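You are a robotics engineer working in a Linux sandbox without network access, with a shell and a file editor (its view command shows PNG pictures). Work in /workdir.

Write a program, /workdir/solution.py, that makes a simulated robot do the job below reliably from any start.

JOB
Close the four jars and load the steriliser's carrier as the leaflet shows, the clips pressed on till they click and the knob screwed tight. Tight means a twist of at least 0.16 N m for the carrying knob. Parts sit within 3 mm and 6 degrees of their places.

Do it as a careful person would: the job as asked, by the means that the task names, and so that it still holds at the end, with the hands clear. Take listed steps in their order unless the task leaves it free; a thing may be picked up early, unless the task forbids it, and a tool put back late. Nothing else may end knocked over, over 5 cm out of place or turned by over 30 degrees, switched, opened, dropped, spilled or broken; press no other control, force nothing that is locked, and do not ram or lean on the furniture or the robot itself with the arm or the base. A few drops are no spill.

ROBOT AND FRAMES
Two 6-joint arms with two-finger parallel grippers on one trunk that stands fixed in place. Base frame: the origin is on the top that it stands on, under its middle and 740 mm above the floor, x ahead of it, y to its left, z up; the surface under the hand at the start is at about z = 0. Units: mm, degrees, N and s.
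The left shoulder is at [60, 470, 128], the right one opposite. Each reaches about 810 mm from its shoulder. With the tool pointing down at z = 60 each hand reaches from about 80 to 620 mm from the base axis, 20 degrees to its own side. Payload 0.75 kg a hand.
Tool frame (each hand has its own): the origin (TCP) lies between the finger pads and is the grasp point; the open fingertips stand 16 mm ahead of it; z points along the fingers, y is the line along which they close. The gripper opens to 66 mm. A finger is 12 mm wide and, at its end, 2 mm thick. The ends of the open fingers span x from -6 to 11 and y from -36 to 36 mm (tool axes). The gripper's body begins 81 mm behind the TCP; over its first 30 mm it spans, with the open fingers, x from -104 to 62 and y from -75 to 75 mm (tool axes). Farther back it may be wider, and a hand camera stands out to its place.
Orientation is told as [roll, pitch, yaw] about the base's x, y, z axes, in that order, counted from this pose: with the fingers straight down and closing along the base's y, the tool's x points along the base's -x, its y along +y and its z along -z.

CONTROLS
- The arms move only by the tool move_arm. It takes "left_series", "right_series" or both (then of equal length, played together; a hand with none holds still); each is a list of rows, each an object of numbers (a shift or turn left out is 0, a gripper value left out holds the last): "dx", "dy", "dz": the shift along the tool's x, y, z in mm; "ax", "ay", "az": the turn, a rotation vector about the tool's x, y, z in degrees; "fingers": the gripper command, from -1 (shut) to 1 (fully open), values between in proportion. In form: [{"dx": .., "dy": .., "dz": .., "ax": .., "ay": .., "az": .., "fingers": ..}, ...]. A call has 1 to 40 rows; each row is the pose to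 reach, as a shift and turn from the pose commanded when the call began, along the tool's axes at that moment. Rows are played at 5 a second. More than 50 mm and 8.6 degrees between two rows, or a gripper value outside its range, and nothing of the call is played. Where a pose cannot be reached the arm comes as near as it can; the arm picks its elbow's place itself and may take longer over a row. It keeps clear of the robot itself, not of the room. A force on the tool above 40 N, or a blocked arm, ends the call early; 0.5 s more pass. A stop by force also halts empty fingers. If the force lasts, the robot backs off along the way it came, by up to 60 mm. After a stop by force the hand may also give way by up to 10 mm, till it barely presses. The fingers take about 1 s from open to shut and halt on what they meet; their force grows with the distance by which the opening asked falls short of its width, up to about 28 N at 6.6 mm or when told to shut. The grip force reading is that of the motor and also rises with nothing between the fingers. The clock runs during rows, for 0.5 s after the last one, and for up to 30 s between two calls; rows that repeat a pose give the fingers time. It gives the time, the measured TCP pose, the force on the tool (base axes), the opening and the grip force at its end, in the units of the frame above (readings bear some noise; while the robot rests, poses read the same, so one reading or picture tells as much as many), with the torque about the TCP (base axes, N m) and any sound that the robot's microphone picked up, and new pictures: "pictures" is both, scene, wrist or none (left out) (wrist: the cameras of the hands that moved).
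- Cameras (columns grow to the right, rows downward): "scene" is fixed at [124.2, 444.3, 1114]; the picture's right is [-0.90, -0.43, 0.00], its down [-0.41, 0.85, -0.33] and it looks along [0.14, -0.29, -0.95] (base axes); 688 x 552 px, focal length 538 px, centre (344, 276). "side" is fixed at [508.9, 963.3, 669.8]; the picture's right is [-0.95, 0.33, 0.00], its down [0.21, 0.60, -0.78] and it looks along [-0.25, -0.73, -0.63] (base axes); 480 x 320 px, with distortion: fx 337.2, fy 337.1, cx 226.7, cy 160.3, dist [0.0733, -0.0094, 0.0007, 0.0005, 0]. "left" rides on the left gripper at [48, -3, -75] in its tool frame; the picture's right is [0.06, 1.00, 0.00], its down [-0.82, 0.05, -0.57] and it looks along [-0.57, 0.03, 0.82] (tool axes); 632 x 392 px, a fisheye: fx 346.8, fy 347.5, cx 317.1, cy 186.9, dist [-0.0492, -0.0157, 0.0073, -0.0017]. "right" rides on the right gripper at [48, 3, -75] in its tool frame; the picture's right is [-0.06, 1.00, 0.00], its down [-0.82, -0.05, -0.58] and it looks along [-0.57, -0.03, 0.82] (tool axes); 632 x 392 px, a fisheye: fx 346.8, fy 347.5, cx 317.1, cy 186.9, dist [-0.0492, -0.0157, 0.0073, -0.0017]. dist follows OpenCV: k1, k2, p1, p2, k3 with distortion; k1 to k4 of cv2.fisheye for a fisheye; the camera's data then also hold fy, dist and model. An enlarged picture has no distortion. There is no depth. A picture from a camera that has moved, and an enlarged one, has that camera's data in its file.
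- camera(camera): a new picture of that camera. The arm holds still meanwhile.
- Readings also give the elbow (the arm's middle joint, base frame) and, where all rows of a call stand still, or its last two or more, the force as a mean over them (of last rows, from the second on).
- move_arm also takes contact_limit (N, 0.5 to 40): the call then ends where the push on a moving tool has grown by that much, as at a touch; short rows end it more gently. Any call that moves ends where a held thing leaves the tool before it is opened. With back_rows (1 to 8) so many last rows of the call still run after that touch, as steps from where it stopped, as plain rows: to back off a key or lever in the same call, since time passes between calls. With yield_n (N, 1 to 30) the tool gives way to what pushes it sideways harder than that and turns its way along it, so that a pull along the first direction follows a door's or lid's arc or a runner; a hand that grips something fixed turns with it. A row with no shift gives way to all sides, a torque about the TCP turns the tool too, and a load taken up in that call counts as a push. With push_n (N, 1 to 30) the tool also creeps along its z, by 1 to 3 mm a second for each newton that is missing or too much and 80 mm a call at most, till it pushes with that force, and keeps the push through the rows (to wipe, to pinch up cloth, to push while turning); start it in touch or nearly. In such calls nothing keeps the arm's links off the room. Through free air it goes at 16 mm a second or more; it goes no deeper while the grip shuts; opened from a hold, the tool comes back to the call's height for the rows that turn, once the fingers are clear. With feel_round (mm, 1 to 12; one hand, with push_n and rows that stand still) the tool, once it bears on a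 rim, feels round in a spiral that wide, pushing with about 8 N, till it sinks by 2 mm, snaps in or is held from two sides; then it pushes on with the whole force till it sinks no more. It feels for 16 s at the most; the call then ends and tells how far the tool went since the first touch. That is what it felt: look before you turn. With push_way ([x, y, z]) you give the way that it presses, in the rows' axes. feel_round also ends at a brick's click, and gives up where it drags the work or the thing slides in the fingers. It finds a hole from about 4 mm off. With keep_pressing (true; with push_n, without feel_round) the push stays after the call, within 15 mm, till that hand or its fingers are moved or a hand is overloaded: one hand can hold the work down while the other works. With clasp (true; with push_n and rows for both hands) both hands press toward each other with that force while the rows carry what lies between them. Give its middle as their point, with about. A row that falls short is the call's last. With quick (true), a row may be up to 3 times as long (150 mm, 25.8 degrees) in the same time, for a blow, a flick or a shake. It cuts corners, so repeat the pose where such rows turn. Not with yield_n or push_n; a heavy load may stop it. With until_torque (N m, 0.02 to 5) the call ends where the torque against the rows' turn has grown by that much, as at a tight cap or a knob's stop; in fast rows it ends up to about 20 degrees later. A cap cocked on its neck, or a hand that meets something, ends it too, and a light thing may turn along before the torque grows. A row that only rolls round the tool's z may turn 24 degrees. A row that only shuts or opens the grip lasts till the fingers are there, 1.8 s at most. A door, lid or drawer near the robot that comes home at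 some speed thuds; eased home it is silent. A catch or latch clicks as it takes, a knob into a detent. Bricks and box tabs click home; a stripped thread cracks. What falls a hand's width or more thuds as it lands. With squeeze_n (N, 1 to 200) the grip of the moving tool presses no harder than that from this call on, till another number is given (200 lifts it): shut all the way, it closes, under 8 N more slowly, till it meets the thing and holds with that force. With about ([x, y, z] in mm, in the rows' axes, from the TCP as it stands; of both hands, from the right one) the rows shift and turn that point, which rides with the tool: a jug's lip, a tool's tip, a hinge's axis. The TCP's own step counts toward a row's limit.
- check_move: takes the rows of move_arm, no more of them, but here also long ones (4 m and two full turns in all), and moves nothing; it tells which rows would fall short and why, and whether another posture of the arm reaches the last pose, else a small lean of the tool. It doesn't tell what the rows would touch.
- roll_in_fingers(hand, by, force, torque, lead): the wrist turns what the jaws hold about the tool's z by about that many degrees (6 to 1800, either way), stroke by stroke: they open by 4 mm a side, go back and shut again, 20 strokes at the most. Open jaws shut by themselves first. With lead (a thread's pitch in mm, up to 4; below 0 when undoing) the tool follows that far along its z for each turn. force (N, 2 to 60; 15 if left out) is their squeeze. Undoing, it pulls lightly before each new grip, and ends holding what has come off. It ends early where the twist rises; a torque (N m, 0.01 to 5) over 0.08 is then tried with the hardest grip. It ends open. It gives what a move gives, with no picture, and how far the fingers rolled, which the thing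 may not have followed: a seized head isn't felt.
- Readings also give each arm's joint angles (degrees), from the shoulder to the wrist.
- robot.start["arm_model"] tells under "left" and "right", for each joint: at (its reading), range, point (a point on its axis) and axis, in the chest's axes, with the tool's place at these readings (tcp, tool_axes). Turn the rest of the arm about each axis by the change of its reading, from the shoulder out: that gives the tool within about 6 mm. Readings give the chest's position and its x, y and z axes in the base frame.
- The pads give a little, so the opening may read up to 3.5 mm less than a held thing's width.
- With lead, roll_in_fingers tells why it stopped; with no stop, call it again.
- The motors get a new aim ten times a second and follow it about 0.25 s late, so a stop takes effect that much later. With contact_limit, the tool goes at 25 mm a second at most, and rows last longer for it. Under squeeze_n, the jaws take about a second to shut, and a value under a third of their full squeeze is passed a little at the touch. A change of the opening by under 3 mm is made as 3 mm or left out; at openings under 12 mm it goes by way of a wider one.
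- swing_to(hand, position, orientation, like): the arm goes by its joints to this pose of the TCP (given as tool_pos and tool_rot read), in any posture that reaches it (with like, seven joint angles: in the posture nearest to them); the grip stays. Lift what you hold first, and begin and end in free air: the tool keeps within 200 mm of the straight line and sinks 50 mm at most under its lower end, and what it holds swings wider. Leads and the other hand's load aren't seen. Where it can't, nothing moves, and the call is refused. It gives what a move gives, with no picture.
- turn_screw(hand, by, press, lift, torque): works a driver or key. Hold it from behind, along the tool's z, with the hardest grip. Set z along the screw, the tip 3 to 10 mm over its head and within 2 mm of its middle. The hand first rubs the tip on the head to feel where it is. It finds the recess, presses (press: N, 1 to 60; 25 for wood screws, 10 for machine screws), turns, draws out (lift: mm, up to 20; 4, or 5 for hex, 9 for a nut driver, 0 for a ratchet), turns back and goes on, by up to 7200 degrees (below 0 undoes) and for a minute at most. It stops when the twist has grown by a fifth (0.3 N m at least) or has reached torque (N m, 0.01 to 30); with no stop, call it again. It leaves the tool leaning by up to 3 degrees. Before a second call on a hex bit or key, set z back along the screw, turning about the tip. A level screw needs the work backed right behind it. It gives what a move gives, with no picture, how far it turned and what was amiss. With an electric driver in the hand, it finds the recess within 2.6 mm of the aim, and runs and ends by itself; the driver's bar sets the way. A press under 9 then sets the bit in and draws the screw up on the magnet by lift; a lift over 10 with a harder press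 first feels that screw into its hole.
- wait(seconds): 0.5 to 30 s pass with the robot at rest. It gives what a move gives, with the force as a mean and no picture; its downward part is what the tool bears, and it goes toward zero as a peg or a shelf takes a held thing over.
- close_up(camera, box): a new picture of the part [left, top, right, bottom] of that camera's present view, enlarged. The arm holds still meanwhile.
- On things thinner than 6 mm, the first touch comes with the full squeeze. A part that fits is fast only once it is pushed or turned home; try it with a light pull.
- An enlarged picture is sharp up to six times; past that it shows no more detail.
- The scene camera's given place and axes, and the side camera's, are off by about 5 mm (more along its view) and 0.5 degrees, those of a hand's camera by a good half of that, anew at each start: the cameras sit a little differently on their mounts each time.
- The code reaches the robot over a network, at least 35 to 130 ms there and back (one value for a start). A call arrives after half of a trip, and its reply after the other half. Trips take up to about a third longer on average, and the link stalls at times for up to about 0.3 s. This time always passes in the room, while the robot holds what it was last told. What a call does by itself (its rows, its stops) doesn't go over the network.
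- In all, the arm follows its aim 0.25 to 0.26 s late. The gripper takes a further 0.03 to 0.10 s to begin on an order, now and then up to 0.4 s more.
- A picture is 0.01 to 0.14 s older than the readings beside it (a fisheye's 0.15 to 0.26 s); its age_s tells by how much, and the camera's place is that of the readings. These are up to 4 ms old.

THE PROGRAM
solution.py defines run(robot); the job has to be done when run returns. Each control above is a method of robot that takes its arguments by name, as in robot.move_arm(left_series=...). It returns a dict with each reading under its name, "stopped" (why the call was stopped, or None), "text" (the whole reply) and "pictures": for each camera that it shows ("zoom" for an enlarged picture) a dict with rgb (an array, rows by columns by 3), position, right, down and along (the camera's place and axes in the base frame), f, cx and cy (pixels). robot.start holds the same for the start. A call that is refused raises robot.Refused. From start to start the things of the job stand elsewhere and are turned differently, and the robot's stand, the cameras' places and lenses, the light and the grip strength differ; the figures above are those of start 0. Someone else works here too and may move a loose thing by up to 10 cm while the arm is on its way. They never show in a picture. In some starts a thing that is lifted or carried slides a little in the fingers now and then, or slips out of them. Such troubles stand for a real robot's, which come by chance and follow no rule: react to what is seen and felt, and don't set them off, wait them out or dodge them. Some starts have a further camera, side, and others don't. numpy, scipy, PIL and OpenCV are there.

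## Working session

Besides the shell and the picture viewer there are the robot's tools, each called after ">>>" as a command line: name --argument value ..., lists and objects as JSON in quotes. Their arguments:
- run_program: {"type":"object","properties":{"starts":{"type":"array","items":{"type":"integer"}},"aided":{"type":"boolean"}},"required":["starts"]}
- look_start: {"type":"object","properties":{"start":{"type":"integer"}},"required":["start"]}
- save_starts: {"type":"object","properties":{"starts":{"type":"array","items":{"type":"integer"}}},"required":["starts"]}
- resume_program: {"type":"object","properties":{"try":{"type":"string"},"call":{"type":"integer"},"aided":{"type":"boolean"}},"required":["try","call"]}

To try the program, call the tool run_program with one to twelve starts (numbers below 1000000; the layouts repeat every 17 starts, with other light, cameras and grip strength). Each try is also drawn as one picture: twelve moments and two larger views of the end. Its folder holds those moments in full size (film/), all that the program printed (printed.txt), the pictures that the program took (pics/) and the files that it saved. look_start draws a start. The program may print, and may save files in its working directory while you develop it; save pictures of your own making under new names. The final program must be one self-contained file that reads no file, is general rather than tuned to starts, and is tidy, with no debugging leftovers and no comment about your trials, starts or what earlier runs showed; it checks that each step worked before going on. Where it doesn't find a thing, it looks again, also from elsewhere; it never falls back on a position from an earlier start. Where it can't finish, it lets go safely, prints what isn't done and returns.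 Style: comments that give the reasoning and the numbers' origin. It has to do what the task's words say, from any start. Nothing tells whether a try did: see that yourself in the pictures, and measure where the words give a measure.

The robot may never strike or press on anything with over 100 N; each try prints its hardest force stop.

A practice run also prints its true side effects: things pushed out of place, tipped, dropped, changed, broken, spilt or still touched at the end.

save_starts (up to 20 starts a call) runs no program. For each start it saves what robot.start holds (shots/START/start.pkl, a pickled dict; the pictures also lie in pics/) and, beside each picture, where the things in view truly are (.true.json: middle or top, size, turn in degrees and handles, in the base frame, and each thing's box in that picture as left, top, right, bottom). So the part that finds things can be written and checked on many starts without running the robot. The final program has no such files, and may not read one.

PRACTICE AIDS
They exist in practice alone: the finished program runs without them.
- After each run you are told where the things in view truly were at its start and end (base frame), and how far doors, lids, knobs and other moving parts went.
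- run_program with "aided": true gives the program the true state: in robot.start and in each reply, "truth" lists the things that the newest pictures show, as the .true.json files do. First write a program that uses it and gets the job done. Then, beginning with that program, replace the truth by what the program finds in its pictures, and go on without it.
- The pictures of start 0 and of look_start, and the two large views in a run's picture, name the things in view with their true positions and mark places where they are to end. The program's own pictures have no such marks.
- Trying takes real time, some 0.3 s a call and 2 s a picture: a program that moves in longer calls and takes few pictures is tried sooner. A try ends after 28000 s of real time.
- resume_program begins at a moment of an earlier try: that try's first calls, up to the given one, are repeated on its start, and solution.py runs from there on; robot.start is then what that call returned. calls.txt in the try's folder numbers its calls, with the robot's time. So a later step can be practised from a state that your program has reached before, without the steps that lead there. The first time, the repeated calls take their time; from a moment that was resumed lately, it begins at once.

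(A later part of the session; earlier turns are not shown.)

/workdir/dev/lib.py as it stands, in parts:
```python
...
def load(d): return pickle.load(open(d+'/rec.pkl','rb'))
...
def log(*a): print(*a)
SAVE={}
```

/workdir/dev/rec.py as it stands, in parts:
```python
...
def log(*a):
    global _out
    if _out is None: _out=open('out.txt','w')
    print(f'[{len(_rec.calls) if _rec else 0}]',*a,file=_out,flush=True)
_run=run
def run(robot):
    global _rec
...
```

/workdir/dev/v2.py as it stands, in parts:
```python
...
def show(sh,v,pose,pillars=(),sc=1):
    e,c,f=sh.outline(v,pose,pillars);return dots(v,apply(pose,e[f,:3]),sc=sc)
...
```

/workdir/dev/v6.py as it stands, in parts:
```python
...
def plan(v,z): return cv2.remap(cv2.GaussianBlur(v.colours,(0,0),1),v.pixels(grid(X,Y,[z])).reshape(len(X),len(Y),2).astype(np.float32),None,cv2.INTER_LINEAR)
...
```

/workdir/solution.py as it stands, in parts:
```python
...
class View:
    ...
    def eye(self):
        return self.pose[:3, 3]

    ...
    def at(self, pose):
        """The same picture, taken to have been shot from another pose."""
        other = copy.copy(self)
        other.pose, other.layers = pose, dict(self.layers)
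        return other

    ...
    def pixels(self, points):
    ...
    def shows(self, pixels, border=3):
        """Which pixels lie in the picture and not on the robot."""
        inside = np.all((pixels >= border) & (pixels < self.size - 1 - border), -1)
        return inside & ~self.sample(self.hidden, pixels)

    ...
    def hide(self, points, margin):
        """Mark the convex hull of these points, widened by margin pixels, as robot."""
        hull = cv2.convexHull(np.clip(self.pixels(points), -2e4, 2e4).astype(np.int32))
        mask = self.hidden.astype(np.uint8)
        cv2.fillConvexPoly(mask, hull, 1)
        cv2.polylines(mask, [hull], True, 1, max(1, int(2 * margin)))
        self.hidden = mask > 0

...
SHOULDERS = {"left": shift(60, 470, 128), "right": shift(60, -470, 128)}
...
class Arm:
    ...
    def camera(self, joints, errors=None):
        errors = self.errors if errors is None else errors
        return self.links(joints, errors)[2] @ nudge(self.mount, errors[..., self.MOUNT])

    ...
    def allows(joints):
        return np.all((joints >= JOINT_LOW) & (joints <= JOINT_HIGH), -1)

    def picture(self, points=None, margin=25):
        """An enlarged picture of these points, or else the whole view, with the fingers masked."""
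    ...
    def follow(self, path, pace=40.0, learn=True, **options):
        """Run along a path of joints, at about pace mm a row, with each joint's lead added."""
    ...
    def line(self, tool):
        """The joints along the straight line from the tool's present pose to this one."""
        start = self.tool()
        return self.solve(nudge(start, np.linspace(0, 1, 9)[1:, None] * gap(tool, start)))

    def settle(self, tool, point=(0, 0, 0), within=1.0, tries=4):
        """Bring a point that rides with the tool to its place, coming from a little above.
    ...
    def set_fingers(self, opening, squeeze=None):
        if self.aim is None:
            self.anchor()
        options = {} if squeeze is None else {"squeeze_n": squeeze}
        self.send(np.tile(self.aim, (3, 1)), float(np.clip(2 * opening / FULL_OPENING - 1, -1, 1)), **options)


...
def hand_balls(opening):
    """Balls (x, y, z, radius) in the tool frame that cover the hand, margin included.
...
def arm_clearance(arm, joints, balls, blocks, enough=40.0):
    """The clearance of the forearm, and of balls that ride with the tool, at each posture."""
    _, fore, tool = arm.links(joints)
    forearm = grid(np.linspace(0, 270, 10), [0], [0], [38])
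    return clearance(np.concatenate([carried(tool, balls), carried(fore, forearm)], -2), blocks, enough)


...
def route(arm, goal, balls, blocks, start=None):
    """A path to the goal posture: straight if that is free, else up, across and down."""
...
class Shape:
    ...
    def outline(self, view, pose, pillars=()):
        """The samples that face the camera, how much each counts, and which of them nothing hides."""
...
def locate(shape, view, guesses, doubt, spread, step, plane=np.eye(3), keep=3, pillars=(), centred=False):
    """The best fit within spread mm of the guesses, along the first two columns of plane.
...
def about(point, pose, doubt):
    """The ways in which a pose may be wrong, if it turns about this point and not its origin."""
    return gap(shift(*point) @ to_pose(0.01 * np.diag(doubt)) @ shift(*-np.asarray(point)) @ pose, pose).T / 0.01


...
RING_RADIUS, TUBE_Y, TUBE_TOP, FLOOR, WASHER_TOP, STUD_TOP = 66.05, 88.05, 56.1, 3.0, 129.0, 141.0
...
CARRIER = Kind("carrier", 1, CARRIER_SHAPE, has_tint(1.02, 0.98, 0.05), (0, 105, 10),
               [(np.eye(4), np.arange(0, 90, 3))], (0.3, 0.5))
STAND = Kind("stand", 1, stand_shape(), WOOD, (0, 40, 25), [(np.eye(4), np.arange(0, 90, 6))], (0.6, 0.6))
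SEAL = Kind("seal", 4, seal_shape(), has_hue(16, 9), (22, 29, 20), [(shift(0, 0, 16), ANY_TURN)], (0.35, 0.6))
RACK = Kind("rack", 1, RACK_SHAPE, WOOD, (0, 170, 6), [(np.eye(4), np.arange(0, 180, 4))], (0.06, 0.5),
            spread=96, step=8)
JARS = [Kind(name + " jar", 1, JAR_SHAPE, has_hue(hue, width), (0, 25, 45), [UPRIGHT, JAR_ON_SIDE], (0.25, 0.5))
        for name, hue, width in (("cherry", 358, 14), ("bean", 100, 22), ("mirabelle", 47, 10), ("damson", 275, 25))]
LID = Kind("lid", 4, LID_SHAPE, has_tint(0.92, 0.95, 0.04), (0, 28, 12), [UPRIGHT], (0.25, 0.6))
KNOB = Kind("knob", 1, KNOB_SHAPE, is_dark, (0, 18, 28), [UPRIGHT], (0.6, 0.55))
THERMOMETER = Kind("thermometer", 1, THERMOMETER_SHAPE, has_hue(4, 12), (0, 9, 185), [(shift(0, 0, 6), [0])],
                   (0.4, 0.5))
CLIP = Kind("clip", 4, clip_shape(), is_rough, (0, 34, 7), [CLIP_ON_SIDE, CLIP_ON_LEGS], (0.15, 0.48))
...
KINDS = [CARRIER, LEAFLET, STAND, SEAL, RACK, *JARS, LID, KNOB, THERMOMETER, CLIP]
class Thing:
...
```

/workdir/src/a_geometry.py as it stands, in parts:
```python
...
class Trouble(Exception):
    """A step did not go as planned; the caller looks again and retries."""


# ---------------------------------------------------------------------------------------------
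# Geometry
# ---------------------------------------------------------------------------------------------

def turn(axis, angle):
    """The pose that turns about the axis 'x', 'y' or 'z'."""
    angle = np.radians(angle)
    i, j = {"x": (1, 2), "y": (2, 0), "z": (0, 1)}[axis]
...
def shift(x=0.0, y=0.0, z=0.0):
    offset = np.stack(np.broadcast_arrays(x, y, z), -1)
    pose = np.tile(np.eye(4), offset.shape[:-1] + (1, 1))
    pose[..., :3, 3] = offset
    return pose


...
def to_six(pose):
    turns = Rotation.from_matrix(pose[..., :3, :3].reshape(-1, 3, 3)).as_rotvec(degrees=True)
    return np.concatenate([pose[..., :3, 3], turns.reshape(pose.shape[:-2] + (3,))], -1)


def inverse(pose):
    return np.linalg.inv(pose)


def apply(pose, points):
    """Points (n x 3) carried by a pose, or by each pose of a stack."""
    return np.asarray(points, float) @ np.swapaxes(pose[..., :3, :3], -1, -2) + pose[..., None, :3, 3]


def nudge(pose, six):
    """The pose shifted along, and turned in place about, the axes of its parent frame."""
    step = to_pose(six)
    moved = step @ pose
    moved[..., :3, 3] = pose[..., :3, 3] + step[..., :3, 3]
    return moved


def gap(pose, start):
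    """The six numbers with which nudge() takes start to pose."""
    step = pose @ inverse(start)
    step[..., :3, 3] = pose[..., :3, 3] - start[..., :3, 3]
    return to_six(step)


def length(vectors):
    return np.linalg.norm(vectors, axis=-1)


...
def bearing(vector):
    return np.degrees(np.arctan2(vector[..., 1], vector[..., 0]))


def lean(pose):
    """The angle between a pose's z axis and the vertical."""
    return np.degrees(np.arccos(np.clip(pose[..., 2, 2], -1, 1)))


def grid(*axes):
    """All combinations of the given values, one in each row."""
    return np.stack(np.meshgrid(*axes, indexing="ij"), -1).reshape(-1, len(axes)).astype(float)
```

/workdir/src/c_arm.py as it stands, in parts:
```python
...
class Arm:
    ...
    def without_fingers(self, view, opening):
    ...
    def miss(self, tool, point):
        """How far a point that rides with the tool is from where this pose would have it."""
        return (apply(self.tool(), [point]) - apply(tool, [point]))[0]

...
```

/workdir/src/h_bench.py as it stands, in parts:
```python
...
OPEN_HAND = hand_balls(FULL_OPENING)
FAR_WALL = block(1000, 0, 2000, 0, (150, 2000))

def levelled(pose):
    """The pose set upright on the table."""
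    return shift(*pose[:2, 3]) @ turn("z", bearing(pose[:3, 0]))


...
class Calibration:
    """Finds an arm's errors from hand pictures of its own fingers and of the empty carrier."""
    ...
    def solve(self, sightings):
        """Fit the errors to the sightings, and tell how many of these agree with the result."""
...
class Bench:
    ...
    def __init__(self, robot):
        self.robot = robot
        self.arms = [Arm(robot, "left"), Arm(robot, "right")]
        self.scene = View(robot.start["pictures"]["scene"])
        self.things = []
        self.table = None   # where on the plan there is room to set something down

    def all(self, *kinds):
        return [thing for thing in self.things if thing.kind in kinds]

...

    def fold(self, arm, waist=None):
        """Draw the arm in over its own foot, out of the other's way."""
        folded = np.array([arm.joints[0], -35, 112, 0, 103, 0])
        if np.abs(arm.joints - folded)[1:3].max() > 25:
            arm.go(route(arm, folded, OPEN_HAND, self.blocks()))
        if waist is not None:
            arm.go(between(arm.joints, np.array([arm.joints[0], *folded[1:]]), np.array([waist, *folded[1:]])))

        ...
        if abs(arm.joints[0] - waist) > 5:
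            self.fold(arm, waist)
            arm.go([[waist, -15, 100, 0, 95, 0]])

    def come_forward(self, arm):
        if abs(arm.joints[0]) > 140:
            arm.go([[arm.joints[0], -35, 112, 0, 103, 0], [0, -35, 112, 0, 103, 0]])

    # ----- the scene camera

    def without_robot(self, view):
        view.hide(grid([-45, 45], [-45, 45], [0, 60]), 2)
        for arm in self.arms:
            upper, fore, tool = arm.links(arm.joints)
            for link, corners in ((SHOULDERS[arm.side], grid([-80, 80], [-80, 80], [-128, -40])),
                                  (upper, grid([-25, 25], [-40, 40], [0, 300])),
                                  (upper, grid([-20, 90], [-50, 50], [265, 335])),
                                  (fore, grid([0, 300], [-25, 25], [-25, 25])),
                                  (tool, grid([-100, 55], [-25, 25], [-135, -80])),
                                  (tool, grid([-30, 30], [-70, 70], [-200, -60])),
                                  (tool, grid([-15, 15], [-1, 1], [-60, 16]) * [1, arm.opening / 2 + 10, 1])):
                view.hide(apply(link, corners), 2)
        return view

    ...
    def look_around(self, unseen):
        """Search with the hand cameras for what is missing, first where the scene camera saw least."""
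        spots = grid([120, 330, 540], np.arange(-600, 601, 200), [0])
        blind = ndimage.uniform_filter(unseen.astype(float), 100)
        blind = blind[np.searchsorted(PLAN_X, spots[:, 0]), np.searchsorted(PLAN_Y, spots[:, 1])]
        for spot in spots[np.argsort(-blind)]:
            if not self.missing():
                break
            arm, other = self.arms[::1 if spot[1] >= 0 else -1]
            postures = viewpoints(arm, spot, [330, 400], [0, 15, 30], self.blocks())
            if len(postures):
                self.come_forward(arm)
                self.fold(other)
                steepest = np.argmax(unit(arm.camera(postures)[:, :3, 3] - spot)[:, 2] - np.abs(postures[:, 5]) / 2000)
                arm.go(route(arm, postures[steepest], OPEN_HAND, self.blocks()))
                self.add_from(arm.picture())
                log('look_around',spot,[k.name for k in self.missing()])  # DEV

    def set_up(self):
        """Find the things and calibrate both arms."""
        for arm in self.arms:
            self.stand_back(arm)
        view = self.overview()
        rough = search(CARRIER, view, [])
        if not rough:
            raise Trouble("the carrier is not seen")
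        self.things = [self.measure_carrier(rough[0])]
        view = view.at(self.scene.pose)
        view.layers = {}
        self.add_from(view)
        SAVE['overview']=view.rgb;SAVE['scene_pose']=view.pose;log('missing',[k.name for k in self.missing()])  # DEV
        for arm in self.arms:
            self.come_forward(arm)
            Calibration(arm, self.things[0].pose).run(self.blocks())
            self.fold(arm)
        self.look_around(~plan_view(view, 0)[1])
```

```bash
cd /workdir; python3 - <<'E'
s=open('src/h_bench.py').read()
a=s.index("    def fold(self");b=s.index("    # ----- the scene camera")
s=s[:a]+'''    def park(self, arm, waist=90):
        """Fold the arm over its foot and swing it aside, out of the other's way and the camera's."""
        waist = np.copysign(waist, SHOULDERS[arm.side][1, 3])
        if arm not in self.parked:
            arm.go(route(arm, np.array([arm.joints[0], *FOLDED]), OPEN_HAND, self.blocks()))
        if abs(arm.joints[0] - waist) > 5:
            arm.go([[arm.joints[0], *FOLDED], [waist, *FOLDED]])
        self.parked.add(arm)

    def stand_back(self, arm):
        """Swing the arm behind the table, where it hides the least from the scene camera."""
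        self.park(arm, 155)
        arm.go([[arm.joints[0], -15, 100, 0, 95, 0]])

    def use(self, arm):
        """Only one arm works at a time, so that the two never meet."""
        for other in set(self.arms) - self.parked - {arm}:
            self.park(other)
        if arm in self.parked:
            arm.go([[arm.joints[0], *FOLDED], [0, *FOLDED]])
            self.parked.remove(arm)

'''+s[b:]
s=s.replace("FAR_WALL = ","FOLDED = [-35, 112, 0, 103, 0]      # shoulder to wrist, with the fingertips 260 mm above the table\nFAR_WALL = ")
s=s.replace("        self.table = None   # where on the plan there is room to set something down\n","        self.parked = set()\n")
s=s.replace('''            arm, other = self.arms[::1 if spot[1] >= 0 else -1]
''','''            arm = self.arms[int(spot[1] < 0)]
''').replace('''                self.come_forward(arm)
                self.fold(other)
''','''                self.use(arm)
''').replace('''            self.come_forward(arm)
            Calibration(arm, self.things[0].pose).run(self.blocks())
            self.fold(arm)
''','''            self.use(arm)
            Calibration(arm, self.things[0].pose).run(self.blocks())
''').replace("SAVE['overview']=view.rgb;SAVE['scene_pose']=view.pose;log(","log(")
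s=s.replace('''((SHOULDERS[arm.side], grid([-80, 80], [-80, 80], [-128, -40])),''','''((SHOULDERS[arm.side], grid([-75, 75], [-75, 75], [-128, -40])),
                                  (SHOULDERS[arm.side] @ turn("z", 45), grid([-80, 80], [-80, 80], [-128])),''')
open('src/h_bench.py','w').write(s)
E
cat > src/j_hands.py <<'E'
# ---------------------------------------------------------------------------------------------
# Taking things and putting them down
# ---------------------------------------------------------------------------------------------

def vantage(arm, tool, points, balls, blocks, mask):
    """The posture in free air, close to this tool pose, from which the camera best sees the points.

    mask is the camera's view with the fingers, and what they hold, marked as hidden.
    """
    aside, back, up = grid([0, 20, 45, 80], [0, 30, 55], [0, 15, 35, 60, 90, 120]).T
    tools = shift(0, 0, up) @ tool @ shift(aside, 0, -back)
    postures, way = arm.solve(tools), length(tools[:, :3, 3] - tool[:3, 3])
    able = arm.allows(postures) & (arm_clearance(arm, postures, balls, blocks) > 14)
    if not able.any():
        raise Trouble(f"the {arm.side} hand has no room to look")
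    local = apply(inverse(arm.camera(postures)), points)
    seen = mask.shows(mask.at(np.eye(4)).pixels(local), 12).mean(1)
    return postures[np.argmax(np.where(able, seen - way / 400, -np.inf))]


class Hands(Bench):
    """Moves one thing at a time, and measures it with the hand camera at every step."""

    def pillars(self, *leave_out):
        """What may stand between a camera and the thing that it looks at."""
        return [(*thing.pose[:2, 3], 27, thing.points[:, 2].max()) for thing in self.all(*JARS)
                if thing not in leave_out and lean(thing.pose) < 10]

    def measure(self, arm, thing, spread, view=None, pillars=()):
        """The thing's pose within spread mm of where it is thought to be, or None if it is not there."""
        view = view or arm.picture(thing.points, 30 + 2 * spread)
        yaws = [0] if lean(thing.pose) < 10 and thing.kind not in (SEAL, CLIP, CARRIER) else [0, -spread / 2, spread / 2]
        guesses = [nudge(thing.pose, [0, 0, z, 0, 0, yaw]) for z in (0, -2, 2) for yaw in yaws]
        fit = locate(thing.kind.shape, view, guesses, about(thing.middle, thing.pose, [3, 3, 2, 0.7, 0.7, 4]),
                     spread, max(0.7, spread / 10), pillars=pillars)
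        log('measure',thing.kind.name,'moved',gap(fit.pose,thing.pose),'score %.2f seen %.2f'%(fit.score,fit.seen));show(view,thing.kind.shape,fit.pose,pillars)  # DEV
        return fit.pose if fit.score > thing.kind.enough[1] and fit.seen > 0.25 else None

    def look_at(self, arm, thing, tool, spread):
        """Measure a thing with the empty hand, from close to this tool pose."""
        balls, blocks = hand_balls(arm.opening), self.blocks()
        mask = arm.without_fingers(arm.lens, arm.opening)
        arm.go(route(arm, vantage(arm, tool, thing.points, balls, blocks, mask), balls, blocks))
        return self.measure(arm, thing, spread)

    def best_tool(self, arm, thing, pose, grip, blocks):
        """Of the turns after which the thing is the same, the tool pose that suits the arm best."""
        handling = HANDLING[thing.kind]
        tools = pose @ handling.turns @ grip.pose
        costs = stance_cost(arm, tools, grip.opening, handling.lift, blocks)
        if not np.isfinite(costs.min()):
            raise Trouble(f"the {arm.side} hand has no room at the {thing.kind.name}")
        return tools[costs.argmin()]

    def take(self, arm, thing, grip, blocks):
        """Grip the thing and lift it out of its place. Tells its pose in the tool frame."""
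        self.use(arm)
        arm.set_fingers(grip.opening)
        on_thing = inverse(thing.pose) @ self.best_tool(arm, thing, thing.pose, grip, blocks)
        pose = self.look_at(arm, thing, thing.pose @ on_thing, 14)
        if pose is None:
            raise Lost(thing)
        thing.pose = pose
        tool = pose @ on_thing
        arm.go(route(arm, arm.solve(tool @ BACK_OFF), hand_balls(grip.opening), self.blocks()))
        arm.go(arm.line(tool @ shift(0, 0, -5)), pace=10)
        arm.settle(tool, TIP, -tool[:3, 2], 1.2)
        pose = self.measure(arm, thing, 3)
        held = inverse(arm.tool()) @ thing.pose
        arm.set_fingers(0, grip.squeeze)
        log('gripped',arm.opening,arm.reply[arm.side+'_finger_force'])  # DEV
        if abs(arm.opening - grip.width) > 6:
            raise Trouble(f"the {thing.kind.name} was missed")
        arm.go(arm.line(shift(0, 0, HANDLING[thing.kind].lift) @ arm.tool()), pace=10)
        return held

    def in_hand(self, arm, thing, held):
        """The held thing's pose in the tool frame; it may have slid or swung between the fingers."""
        view = arm.picture(apply(arm.tool() @ held, thing.kind.points), 40)
        view = view.at(inverse(arm.tool()) @ view.pose)
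        guesses = shift(*TIP) @ turn("y", [0, -3, 3, -7, 7]) @ shift(*-TIP) @ held
        fit = locate(thing.kind.shape, view, guesses, about(TIP, held, [2, 1, 2, 1.5, 3, 2]), 6, 1,
                     np.eye(3)[:, [0, 2, 1]])
        log('in hand',thing.kind.name,gap(fit.pose,held),'score %.2f seen %.2f'%(fit.score,fit.seen));show(view,thing.kind.shape,fit.pose)  # DEV
        return fit.pose

    def carry(self, arm, thing, grip, held, place, blocks, host=None):
        """Bring the held thing to just above its place. Tells the tool's pose for it there."""
        lift = shift(0, 0, HANDLING[thing.kind].lift)
        on_place = inverse(place) @ self.best_tool(arm, thing, place, grip, blocks) @ inverse(grip.pose)
        held_as_gripped = inverse(grip.pose)
        held = held @ min(HANDLING[thing.kind].turns, key=lambda each: np.abs(held @ each - held_as_gripped).sum())
        around = self.blocks(thing)

        def balls():
            points = apply(held, thing.kind.points[::4])
            return np.vstack([hand_balls(arm.opening), np.column_stack([points, np.full(len(points), 2)])])

        def mask(view):
            view.hide(apply(arm.tool() @ held, thing.kind.points), 4)
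            return view

        tool = place @ on_place @ inverse(held)
        if host is not None:
            posture = vantage(arm, lift @ tool, host.points, balls(), around, mask(arm.without_fingers(arm.lens, arm.opening)))
            arm.go(route(arm, posture, balls(), around))
            held = self.in_hand(arm, thing, held)
            pose = self.measure(arm, host, 4, mask(arm.picture(host.points, 40)), self.pillars(thing, host) if host.kind is CARRIER else ())
            if pose is not None:
                place = shift(*(pose[:3, 3] - host.pose[:3, 3])) @ place
                host.pose = pose
        else:
            arm.go(route(arm, arm.solve(lift @ tool), balls(), around))
            held = self.in_hand(arm, thing, held)
        tool = place @ on_place @ inverse(held)
        arm.go(route(arm, arm.solve(lift @ tool), balls(), around))
        return tool, held

    def lower(self, arm, thing, tool, held):
        """Lower the held thing into its place; tells how far above it the thing came to rest."""
        lift, foot = HANDLING[thing.kind].lift, held[:3, 3]
        arm.settle(shift(0, 0, lift - 3) @ tool, foot, UP)
        arm.go(arm.line(shift(0, 0, 3) @ tool), pace=6)
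        log('  low',arm.miss(shift(0, 0, 3) @ tool, foot))  # DEV
        if 1 < length(arm.miss(tool, foot)[:2]) and arm.miss(tool, foot)[2] < 5:
            arm.settle(shift(0, 0, 3) @ tool, foot, UP)
        arm.follow(arm.line(shift(0, 0, -2) @ tool), pace=3, learn=False)
        log('  down',arm.miss(tool, foot),arm.reply[arm.side+'_wrist_force'],arm.reply['stopped'])  # DEV
        thing.pose = arm.tool() @ held
        return arm.miss(tool, foot)[2]

    def let_go(self, arm, grip):
        arm.set_fingers(grip.opening)
        arm.go(arm.line(arm.tool() @ BACK_OFF), pace=10)


E
python3 - <<'E'
s=open('/workdir/src/a_geometry.py').read()
s=s.replace('''retries."""
''','''retries."""


class Lost(Trouble):
    """A thing is not where it was thought to be."""

    def __init__(self, thing):
        super().__init__(f"the {thing.kind.name} is not where it was")
        self.thing = thing
''',1)
open('/workdir/src/a_geometry.py','w').write(s)
s=open('/workdir/dev/rec.py').read()
s=s.replace("_run=run\n",'''def show(view,shape,pose,pillars=(),tag=''):
    im=view.rgb.copy();e,c,fr=shape.outline(view,pose,pillars)
    for u,f in zip(view.pixels(apply(pose,e[:,:3])),fr):
        if np.all(np.abs(u)<5000): cv2.circle(im,(int(u[0]*8),int(u[1]*8)),10 if f else 6,(255,0,255) if f else (0,255,255),-1,cv2.LINE_AA,3)
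    cv2.putText(im,f'{len(_rec.calls)+_base} {tag}',(5,30),0,1,(255,255,0),2)
    global _n;_n+=1
    cv2.imwrite(f'v{len(_rec.calls)+_base:04d}_{_n:03d}.jpg',im[...,::-1])
    SAVE.setdefault('views',[]).append((len(_rec.calls)+_base,dict(view.__dict__,layers={},rgb=cv2.imencode('.png',view.rgb)[1],hidden=np.packbits(view.hidden)),pose,pillars))
_n=0;_base=0
def snap(job):
    K={id(k):k.name for k in KINDS};T={id(t):i for i,t in enumerate(job.things)}
    class P(_pk.Pickler):
        def persistent_id(s,o):
            if isinstance(o,Kind): return ('kind',o.name)
            if isinstance(o,_Rec): return ('robot',)
            if isinstance(o,type) and o.__name__ in globals() and globals()[o.__name__] is o: return ('class',o.__name__)
        def reducer_override(s,o):
            if type(o).__name__ in('Arm','View','Thing','Lead','Job','Hands','Seat','Grip'): return (object.__new__,(type(o),),{k:v for k,v in o.__dict__.items() if k!='layers'})
            return NotImplemented
    with open(f's{len(_rec.calls)+_base:04d}.snap','wb') as f: P(f).dump(job)
def restore(run,call):
    global _base;_base=call
    class U(_pk.Unpickler):
        def persistent_load(s,p): return _rec if p[0]=='robot' else globals()[p[1]] if p[0]=='class' else next(k for k in KINDS if k.name==p[1])
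    job=U(open(f'/workdir/runs/{run}/s{call:04d}.snap','rb')).load()
    for v in [job.scene]+[a.lens for a in job.arms]: v.layers={}
    return job
def truth(name,near):
    ts=[t for t in (_rec.truth or []) if name.split()[-1] in t['name']]
    if ts: t=min(ts,key=lambda t:length(np.array(t['centre'])-near));log('   truth',t['name'],t['centre'],t['yaw'],t['tilt'],t['foot_top_z'])
_run=run
''')
s=s.replace("print(f'[{len(_rec.calls) if _rec else 0}]'","print(f'[{len(_rec.calls)+_base if _rec else 0}]'")
open('/workdir/dev/rec.py','w').write(s)
E
cat > dev/e7.py <<'E'
SEATS={'cherry jar':(135,135),'bean jar':(45,45),'mirabelle jar':(225,45),'damson jar':(315,135)}
def bring(b,t,seat,host,stack):
    for leg in range(5):
        near=b.blocks(t,*[o for o in b.things if o.kind is RACK and t.kind is SEAL and False]);there=b.blocks(t,*stack)
        arm,grip,stop,cost=plan(b.arms,t,seat,near,there)
        held=b.take(arm,t,grip,near)
        tool,held=b.carry(arm,t,grip,held,seat if stop is None else stop,there if stop is None else near,host if stop is None else None)
        if stop is None: b.cur=(arm,grip,tool,held,t);snap(b)
        b.lower(arm,t,tool,held);b.let_go(arm,grip)
        if stop is None:
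            p=b.look_at(arm,t,tool,4)
            if p is not None: t.pose=p
            log('PLACED',t.kind.name,'off',to_six(inverse(seat)@t.pose));truth(t.kind.name,t.middle);snap(b);return
def stage(b,kind,k):
    c=b.things[0];a,tab=SEATS[k.name];st=b.stacks.setdefault(k.name,[]);yaw=bearing(c.pose[:3,0])
    if kind is None: t=b.all(k)[0];seat=c.pose@turn('z',a)@shift(RING_RADIUS,0,FLOOR);host=c
    else:
        z,ang={SEAL:(77,tab),LID:(74.1,0),CLIP:(91.1,0)}[kind]
        seat=shift(*st[0].pose[:3,3])@turn('z',yaw+ang)@shift(0,0,z);host=st[0] if kind is SEAL else st[1]
        free=[t for t in b.all(kind) if not any(t in s for s in b.stacks.values())];t=min(free,key=lambda t:length(t.middle-seat[:3,3]))
    bring(b,t,seat,host,st);st.append(t);snap(b)
def run(robot):
    b=Hands(robot);b.set_up();b.stacks={};snap(b)
    for t in b.things: log(t.kind.name,to_six(t.pose))
    for k in JARS: stage(b,None,k)
    for k in JARS[:2]: stage(b,SEAL,k)
E
cat > mk.sh <<'E'
#!/bin/bash
cd /workdir; cat src/[a-z]_*.py "$@" dev/rec.py > solution.py; python3 -c "import ast;ast.parse(open('solution.py').read())"
E
chmod +x mk.sh; ./mk.sh dev/e7.py
cat > dev/p1.py <<'E'
exec(open('dev/lib.py').read())
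exec(open('dev/e7.py').read())
D=pickle.load(open('/tmp/det.pkl','rb'));K={k.name:k for k in KINDS}
for s in map(int,sys.argv[1:]):
    st=pickle.load(open(f'shots/{s%17}/start.pkl','rb'))
    b=Hands(type('R',(),{'start':st}));b.things=[Thing(K[n],p) for n,p in D[s]];print('==',s)
    for t in b.things:
        z={'seal':16,'thermometer':6}.get(t.kind.name,0)
        if lean(t.pose)<10: t.pose=shift(0,0,z)@levelled(t.pose)
        else: t.pose[2,3]=7
    c=b.things[0];yaw=bearing(c.pose[:3,0]);S={}
    def go(t,seat,stack):
        t0=time.time();print(t.kind.name,t.pose[:2,3].round(),end=' ')
        try: plan(b.arms,t,seat,b.blocks(t,*(b.all(STAND) if 0 else ())),b.blocks(t,*stack))
        except Trouble as e: print(e)
        t.pose=seat;stack.append(t)
        if time.time()-t0>3: print('   slow',time.time()-t0)
    for k in JARS:
        S[k]=[]
        for t in b.all(k): go(t,c.pose@turn('z',SEATS[k.name][0])@shift(RING_RADIUS,0,FLOOR),S[k])
    for kind,z in((SEAL,77),(LID,74.1),(CLIP,91.1)):
        for k,t in zip(JARS,b.all(kind)):
            go(t,shift(*(c.pose@turn('z',SEATS[k.name][0])@shift(RING_RADIUS,0,FLOOR+z))[:3,3])@turn('z',yaw+(SEATS[k.name][1] if kind is SEAL else 0)),S[k])
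    go(b.all(KNOB)[0],c.pose@shift(0,0,WASHER_TOP),[])
    go(b.all(THERMOMETER)[0],c.pose@shift(0,TUBE_Y,FLOOR),[])
E
time python3 dev/p1.py 19 24
```

```text
== 19
cherry jar [407. 204.] plan [('left', 2, 10, [353.0, -12.0])] 1.13 2
bean jar [207. -13.] plan [('left', 4, 20, [446.0, -9.0])] 1.32 2
mirabelle jar [404. 382.] plan [('left', 5, 30, [355.0, -105.0])] 1.65 2
damson jar [272. 231.] plan [('left', 0, 0, [190.0, 40.0]), ('right', 0, 0, [449.0, -102.0])] 2.17 3
seal [ 297. -498.] plan [('right', 99, 0, [353.0, -12.0])] 1.12 2
seal [ 296. -414.] plan [('right', 100, 10, [446.0, -9.0])] 1.39 2
seal [ 295. -330.] plan [('right', 144, 0, [355.0, -105.0])] 1.12 2
seal [ 294. -246.] plan [('right', 99, 0, [449.0, -102.0])] 1.1 2
lid [212. 417.] plan [('left', 1, 10, [353.0, -12.0])] 1.18 2
lid [177. 239.] plan [('left', 4, 20, [446.0, -9.0])] 1.32 2
lid [532. 270.] plan [('left', 6, 30, [355.0, -105.0])] 1.62 2
lid [335. 110.] plan [('right', 4, 20, [449.0, -102.0])] 1.57 2
clip [ 396. -323.] plan [('right', 22, 0, [187.0, 75.0]), ('left', 4, 45, [353.0, -12.0])] 3.7 6
   slow 3.0583903789520264
clip [ 185. -167.] plan [('right', 15, 0, [187.0, 75.0]), ('left', 4, 45, [446.0, -9.0])] 3.65 8
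   slow 4.218408823013306
clip [583. -42.] no arm can bring the clip to its place
clip [ 666. -159.] no arm can bring the clip to its place
knob [ 440. -534.] plan [('right', 2, 10, [401.0, -57.0])] 1.14 2
thermometer [ 514. -231.] plan [('right', 3, 45, [398.0, 31.0])] 1.68 2
== 24
cherry jar [450. 215.] plan [('left', 3, 20, [360.0, -37.0])] 1.32 2
bean jar [442. 321.] plan [('left', 0, 0, [363.0, 57.0])] 1.06 2
mirabelle jar [465. 497.] plan [('left', 3, 20, [453.0, -40.0])] 1.98 2
damson jar [593.  12.] plan [('left', 8, 40, [456.0, 53.0])] 1.98 2
seal [ 273. -371.] plan [('right', 99, 0, [360.0, -37.0])] 1.11 2
seal [ 274. -286.] plan [('right', 121, 20, [363.0, 57.0])] 1.5 2
seal [ 272. -456.] plan [('right', 55, 10, [453.0, -40.0])] 1.21 2
seal [ 275. -202.] plan [('right', 158, 30, [456.0, 53.0])] 1.79 2
lid [185. 119.] plan [('right', 2, 10, [360.0, -37.0])] 1.16 2
lid [205. 211.] plan [('left', 0, 0, [363.0, 57.0])] 1.09 2
lid [343. 286.] plan [('left', 6, 30, [453.0, -40.0])] 1.64 2
lid [338. 178.] plan [('left', 2, 10, [456.0, 53.0])] 1.18 2
clip [172.  18.] plan [('right', 6, 60, [360.0, -37.0])] 2.73 2
clip [ 397. -216.] plan [('right', 6, 60, [363.0, 57.0])] 2.87 2
clip [ 692. -334.] plan [('right', 7, 60, [470.0, -320.0]), ('right', 9, 15, [453.0, -40.0])] 3.68 3
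clip [ 534. -445.] plan [('right', 4, 45, [150.0, -80.0]), ('left', 10, 15, [456.0, 53.0])] 3.47 3
knob [ 496. -159.] plan [('right', 4, 20, [408.0, 8.0])] 1.29 2
thermometer [ 618. -143.] plan [('right', 3, 45, [320.0, 11.0])] 1.68 2
real	0m43.197s
user	0m41.581s
sys	0m1.494s
```

```bash
cd /workdir && wc -l src/*.py dev/*.py && cat mk.sh
```

```text
   113 src/a_geometry.py
   103 src/b_camera.py
   281 src/c_arm.py
   123 src/d_room.py
   220 src/e_edges.py
    95 src/f_shapes.py
   170 src/g_find.py
   253 src/h_bench.py
   171 src/i_plan.py
   136 src/j_hands.py
    10 dev/d1.py
    23 dev/d2.py
    12 dev/d3.py
     8 dev/d4.py
    23 dev/dims.py
    18 dev/e1.py
    34 dev/e2.py
    32 dev/e3.py
    44 dev/e4.py
    18 dev/e5.py
    17 dev/e6.py
    26 dev/e7.py
    27 dev/lib.py
    10 dev/m1.py
    25 dev/p1.py
    68 dev/rec.py
    31 dev/shp.py
     4 dev/t1.py
    21 dev/t10.py
    68 dev/t2.py
    21 dev/t3.py
    31 dev/t4.py
    12 dev/t5.py
    49 dev/t6.py
    10 dev/t7.py
    20 dev/t8.py
    10 dev/t9.py
    16 dev/v1.py
    41 dev/v2.py
    14 dev/v3.py
    39 dev/v4.py
    11 dev/v5.py
    14 dev/v6.py
     6 dev/v7.py
    14 dev/v8.py
     7 dev/v9.py
   107 dev/xbase.py
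    34 dev/xedge.py
  2640 total
#!/bin/bash
cd /workdir; cat src/[a-z]_*.py "$@" dev/rec.py > solution.py; python3 -c "import ast;ast.parse(open('solution.py').read())"
```

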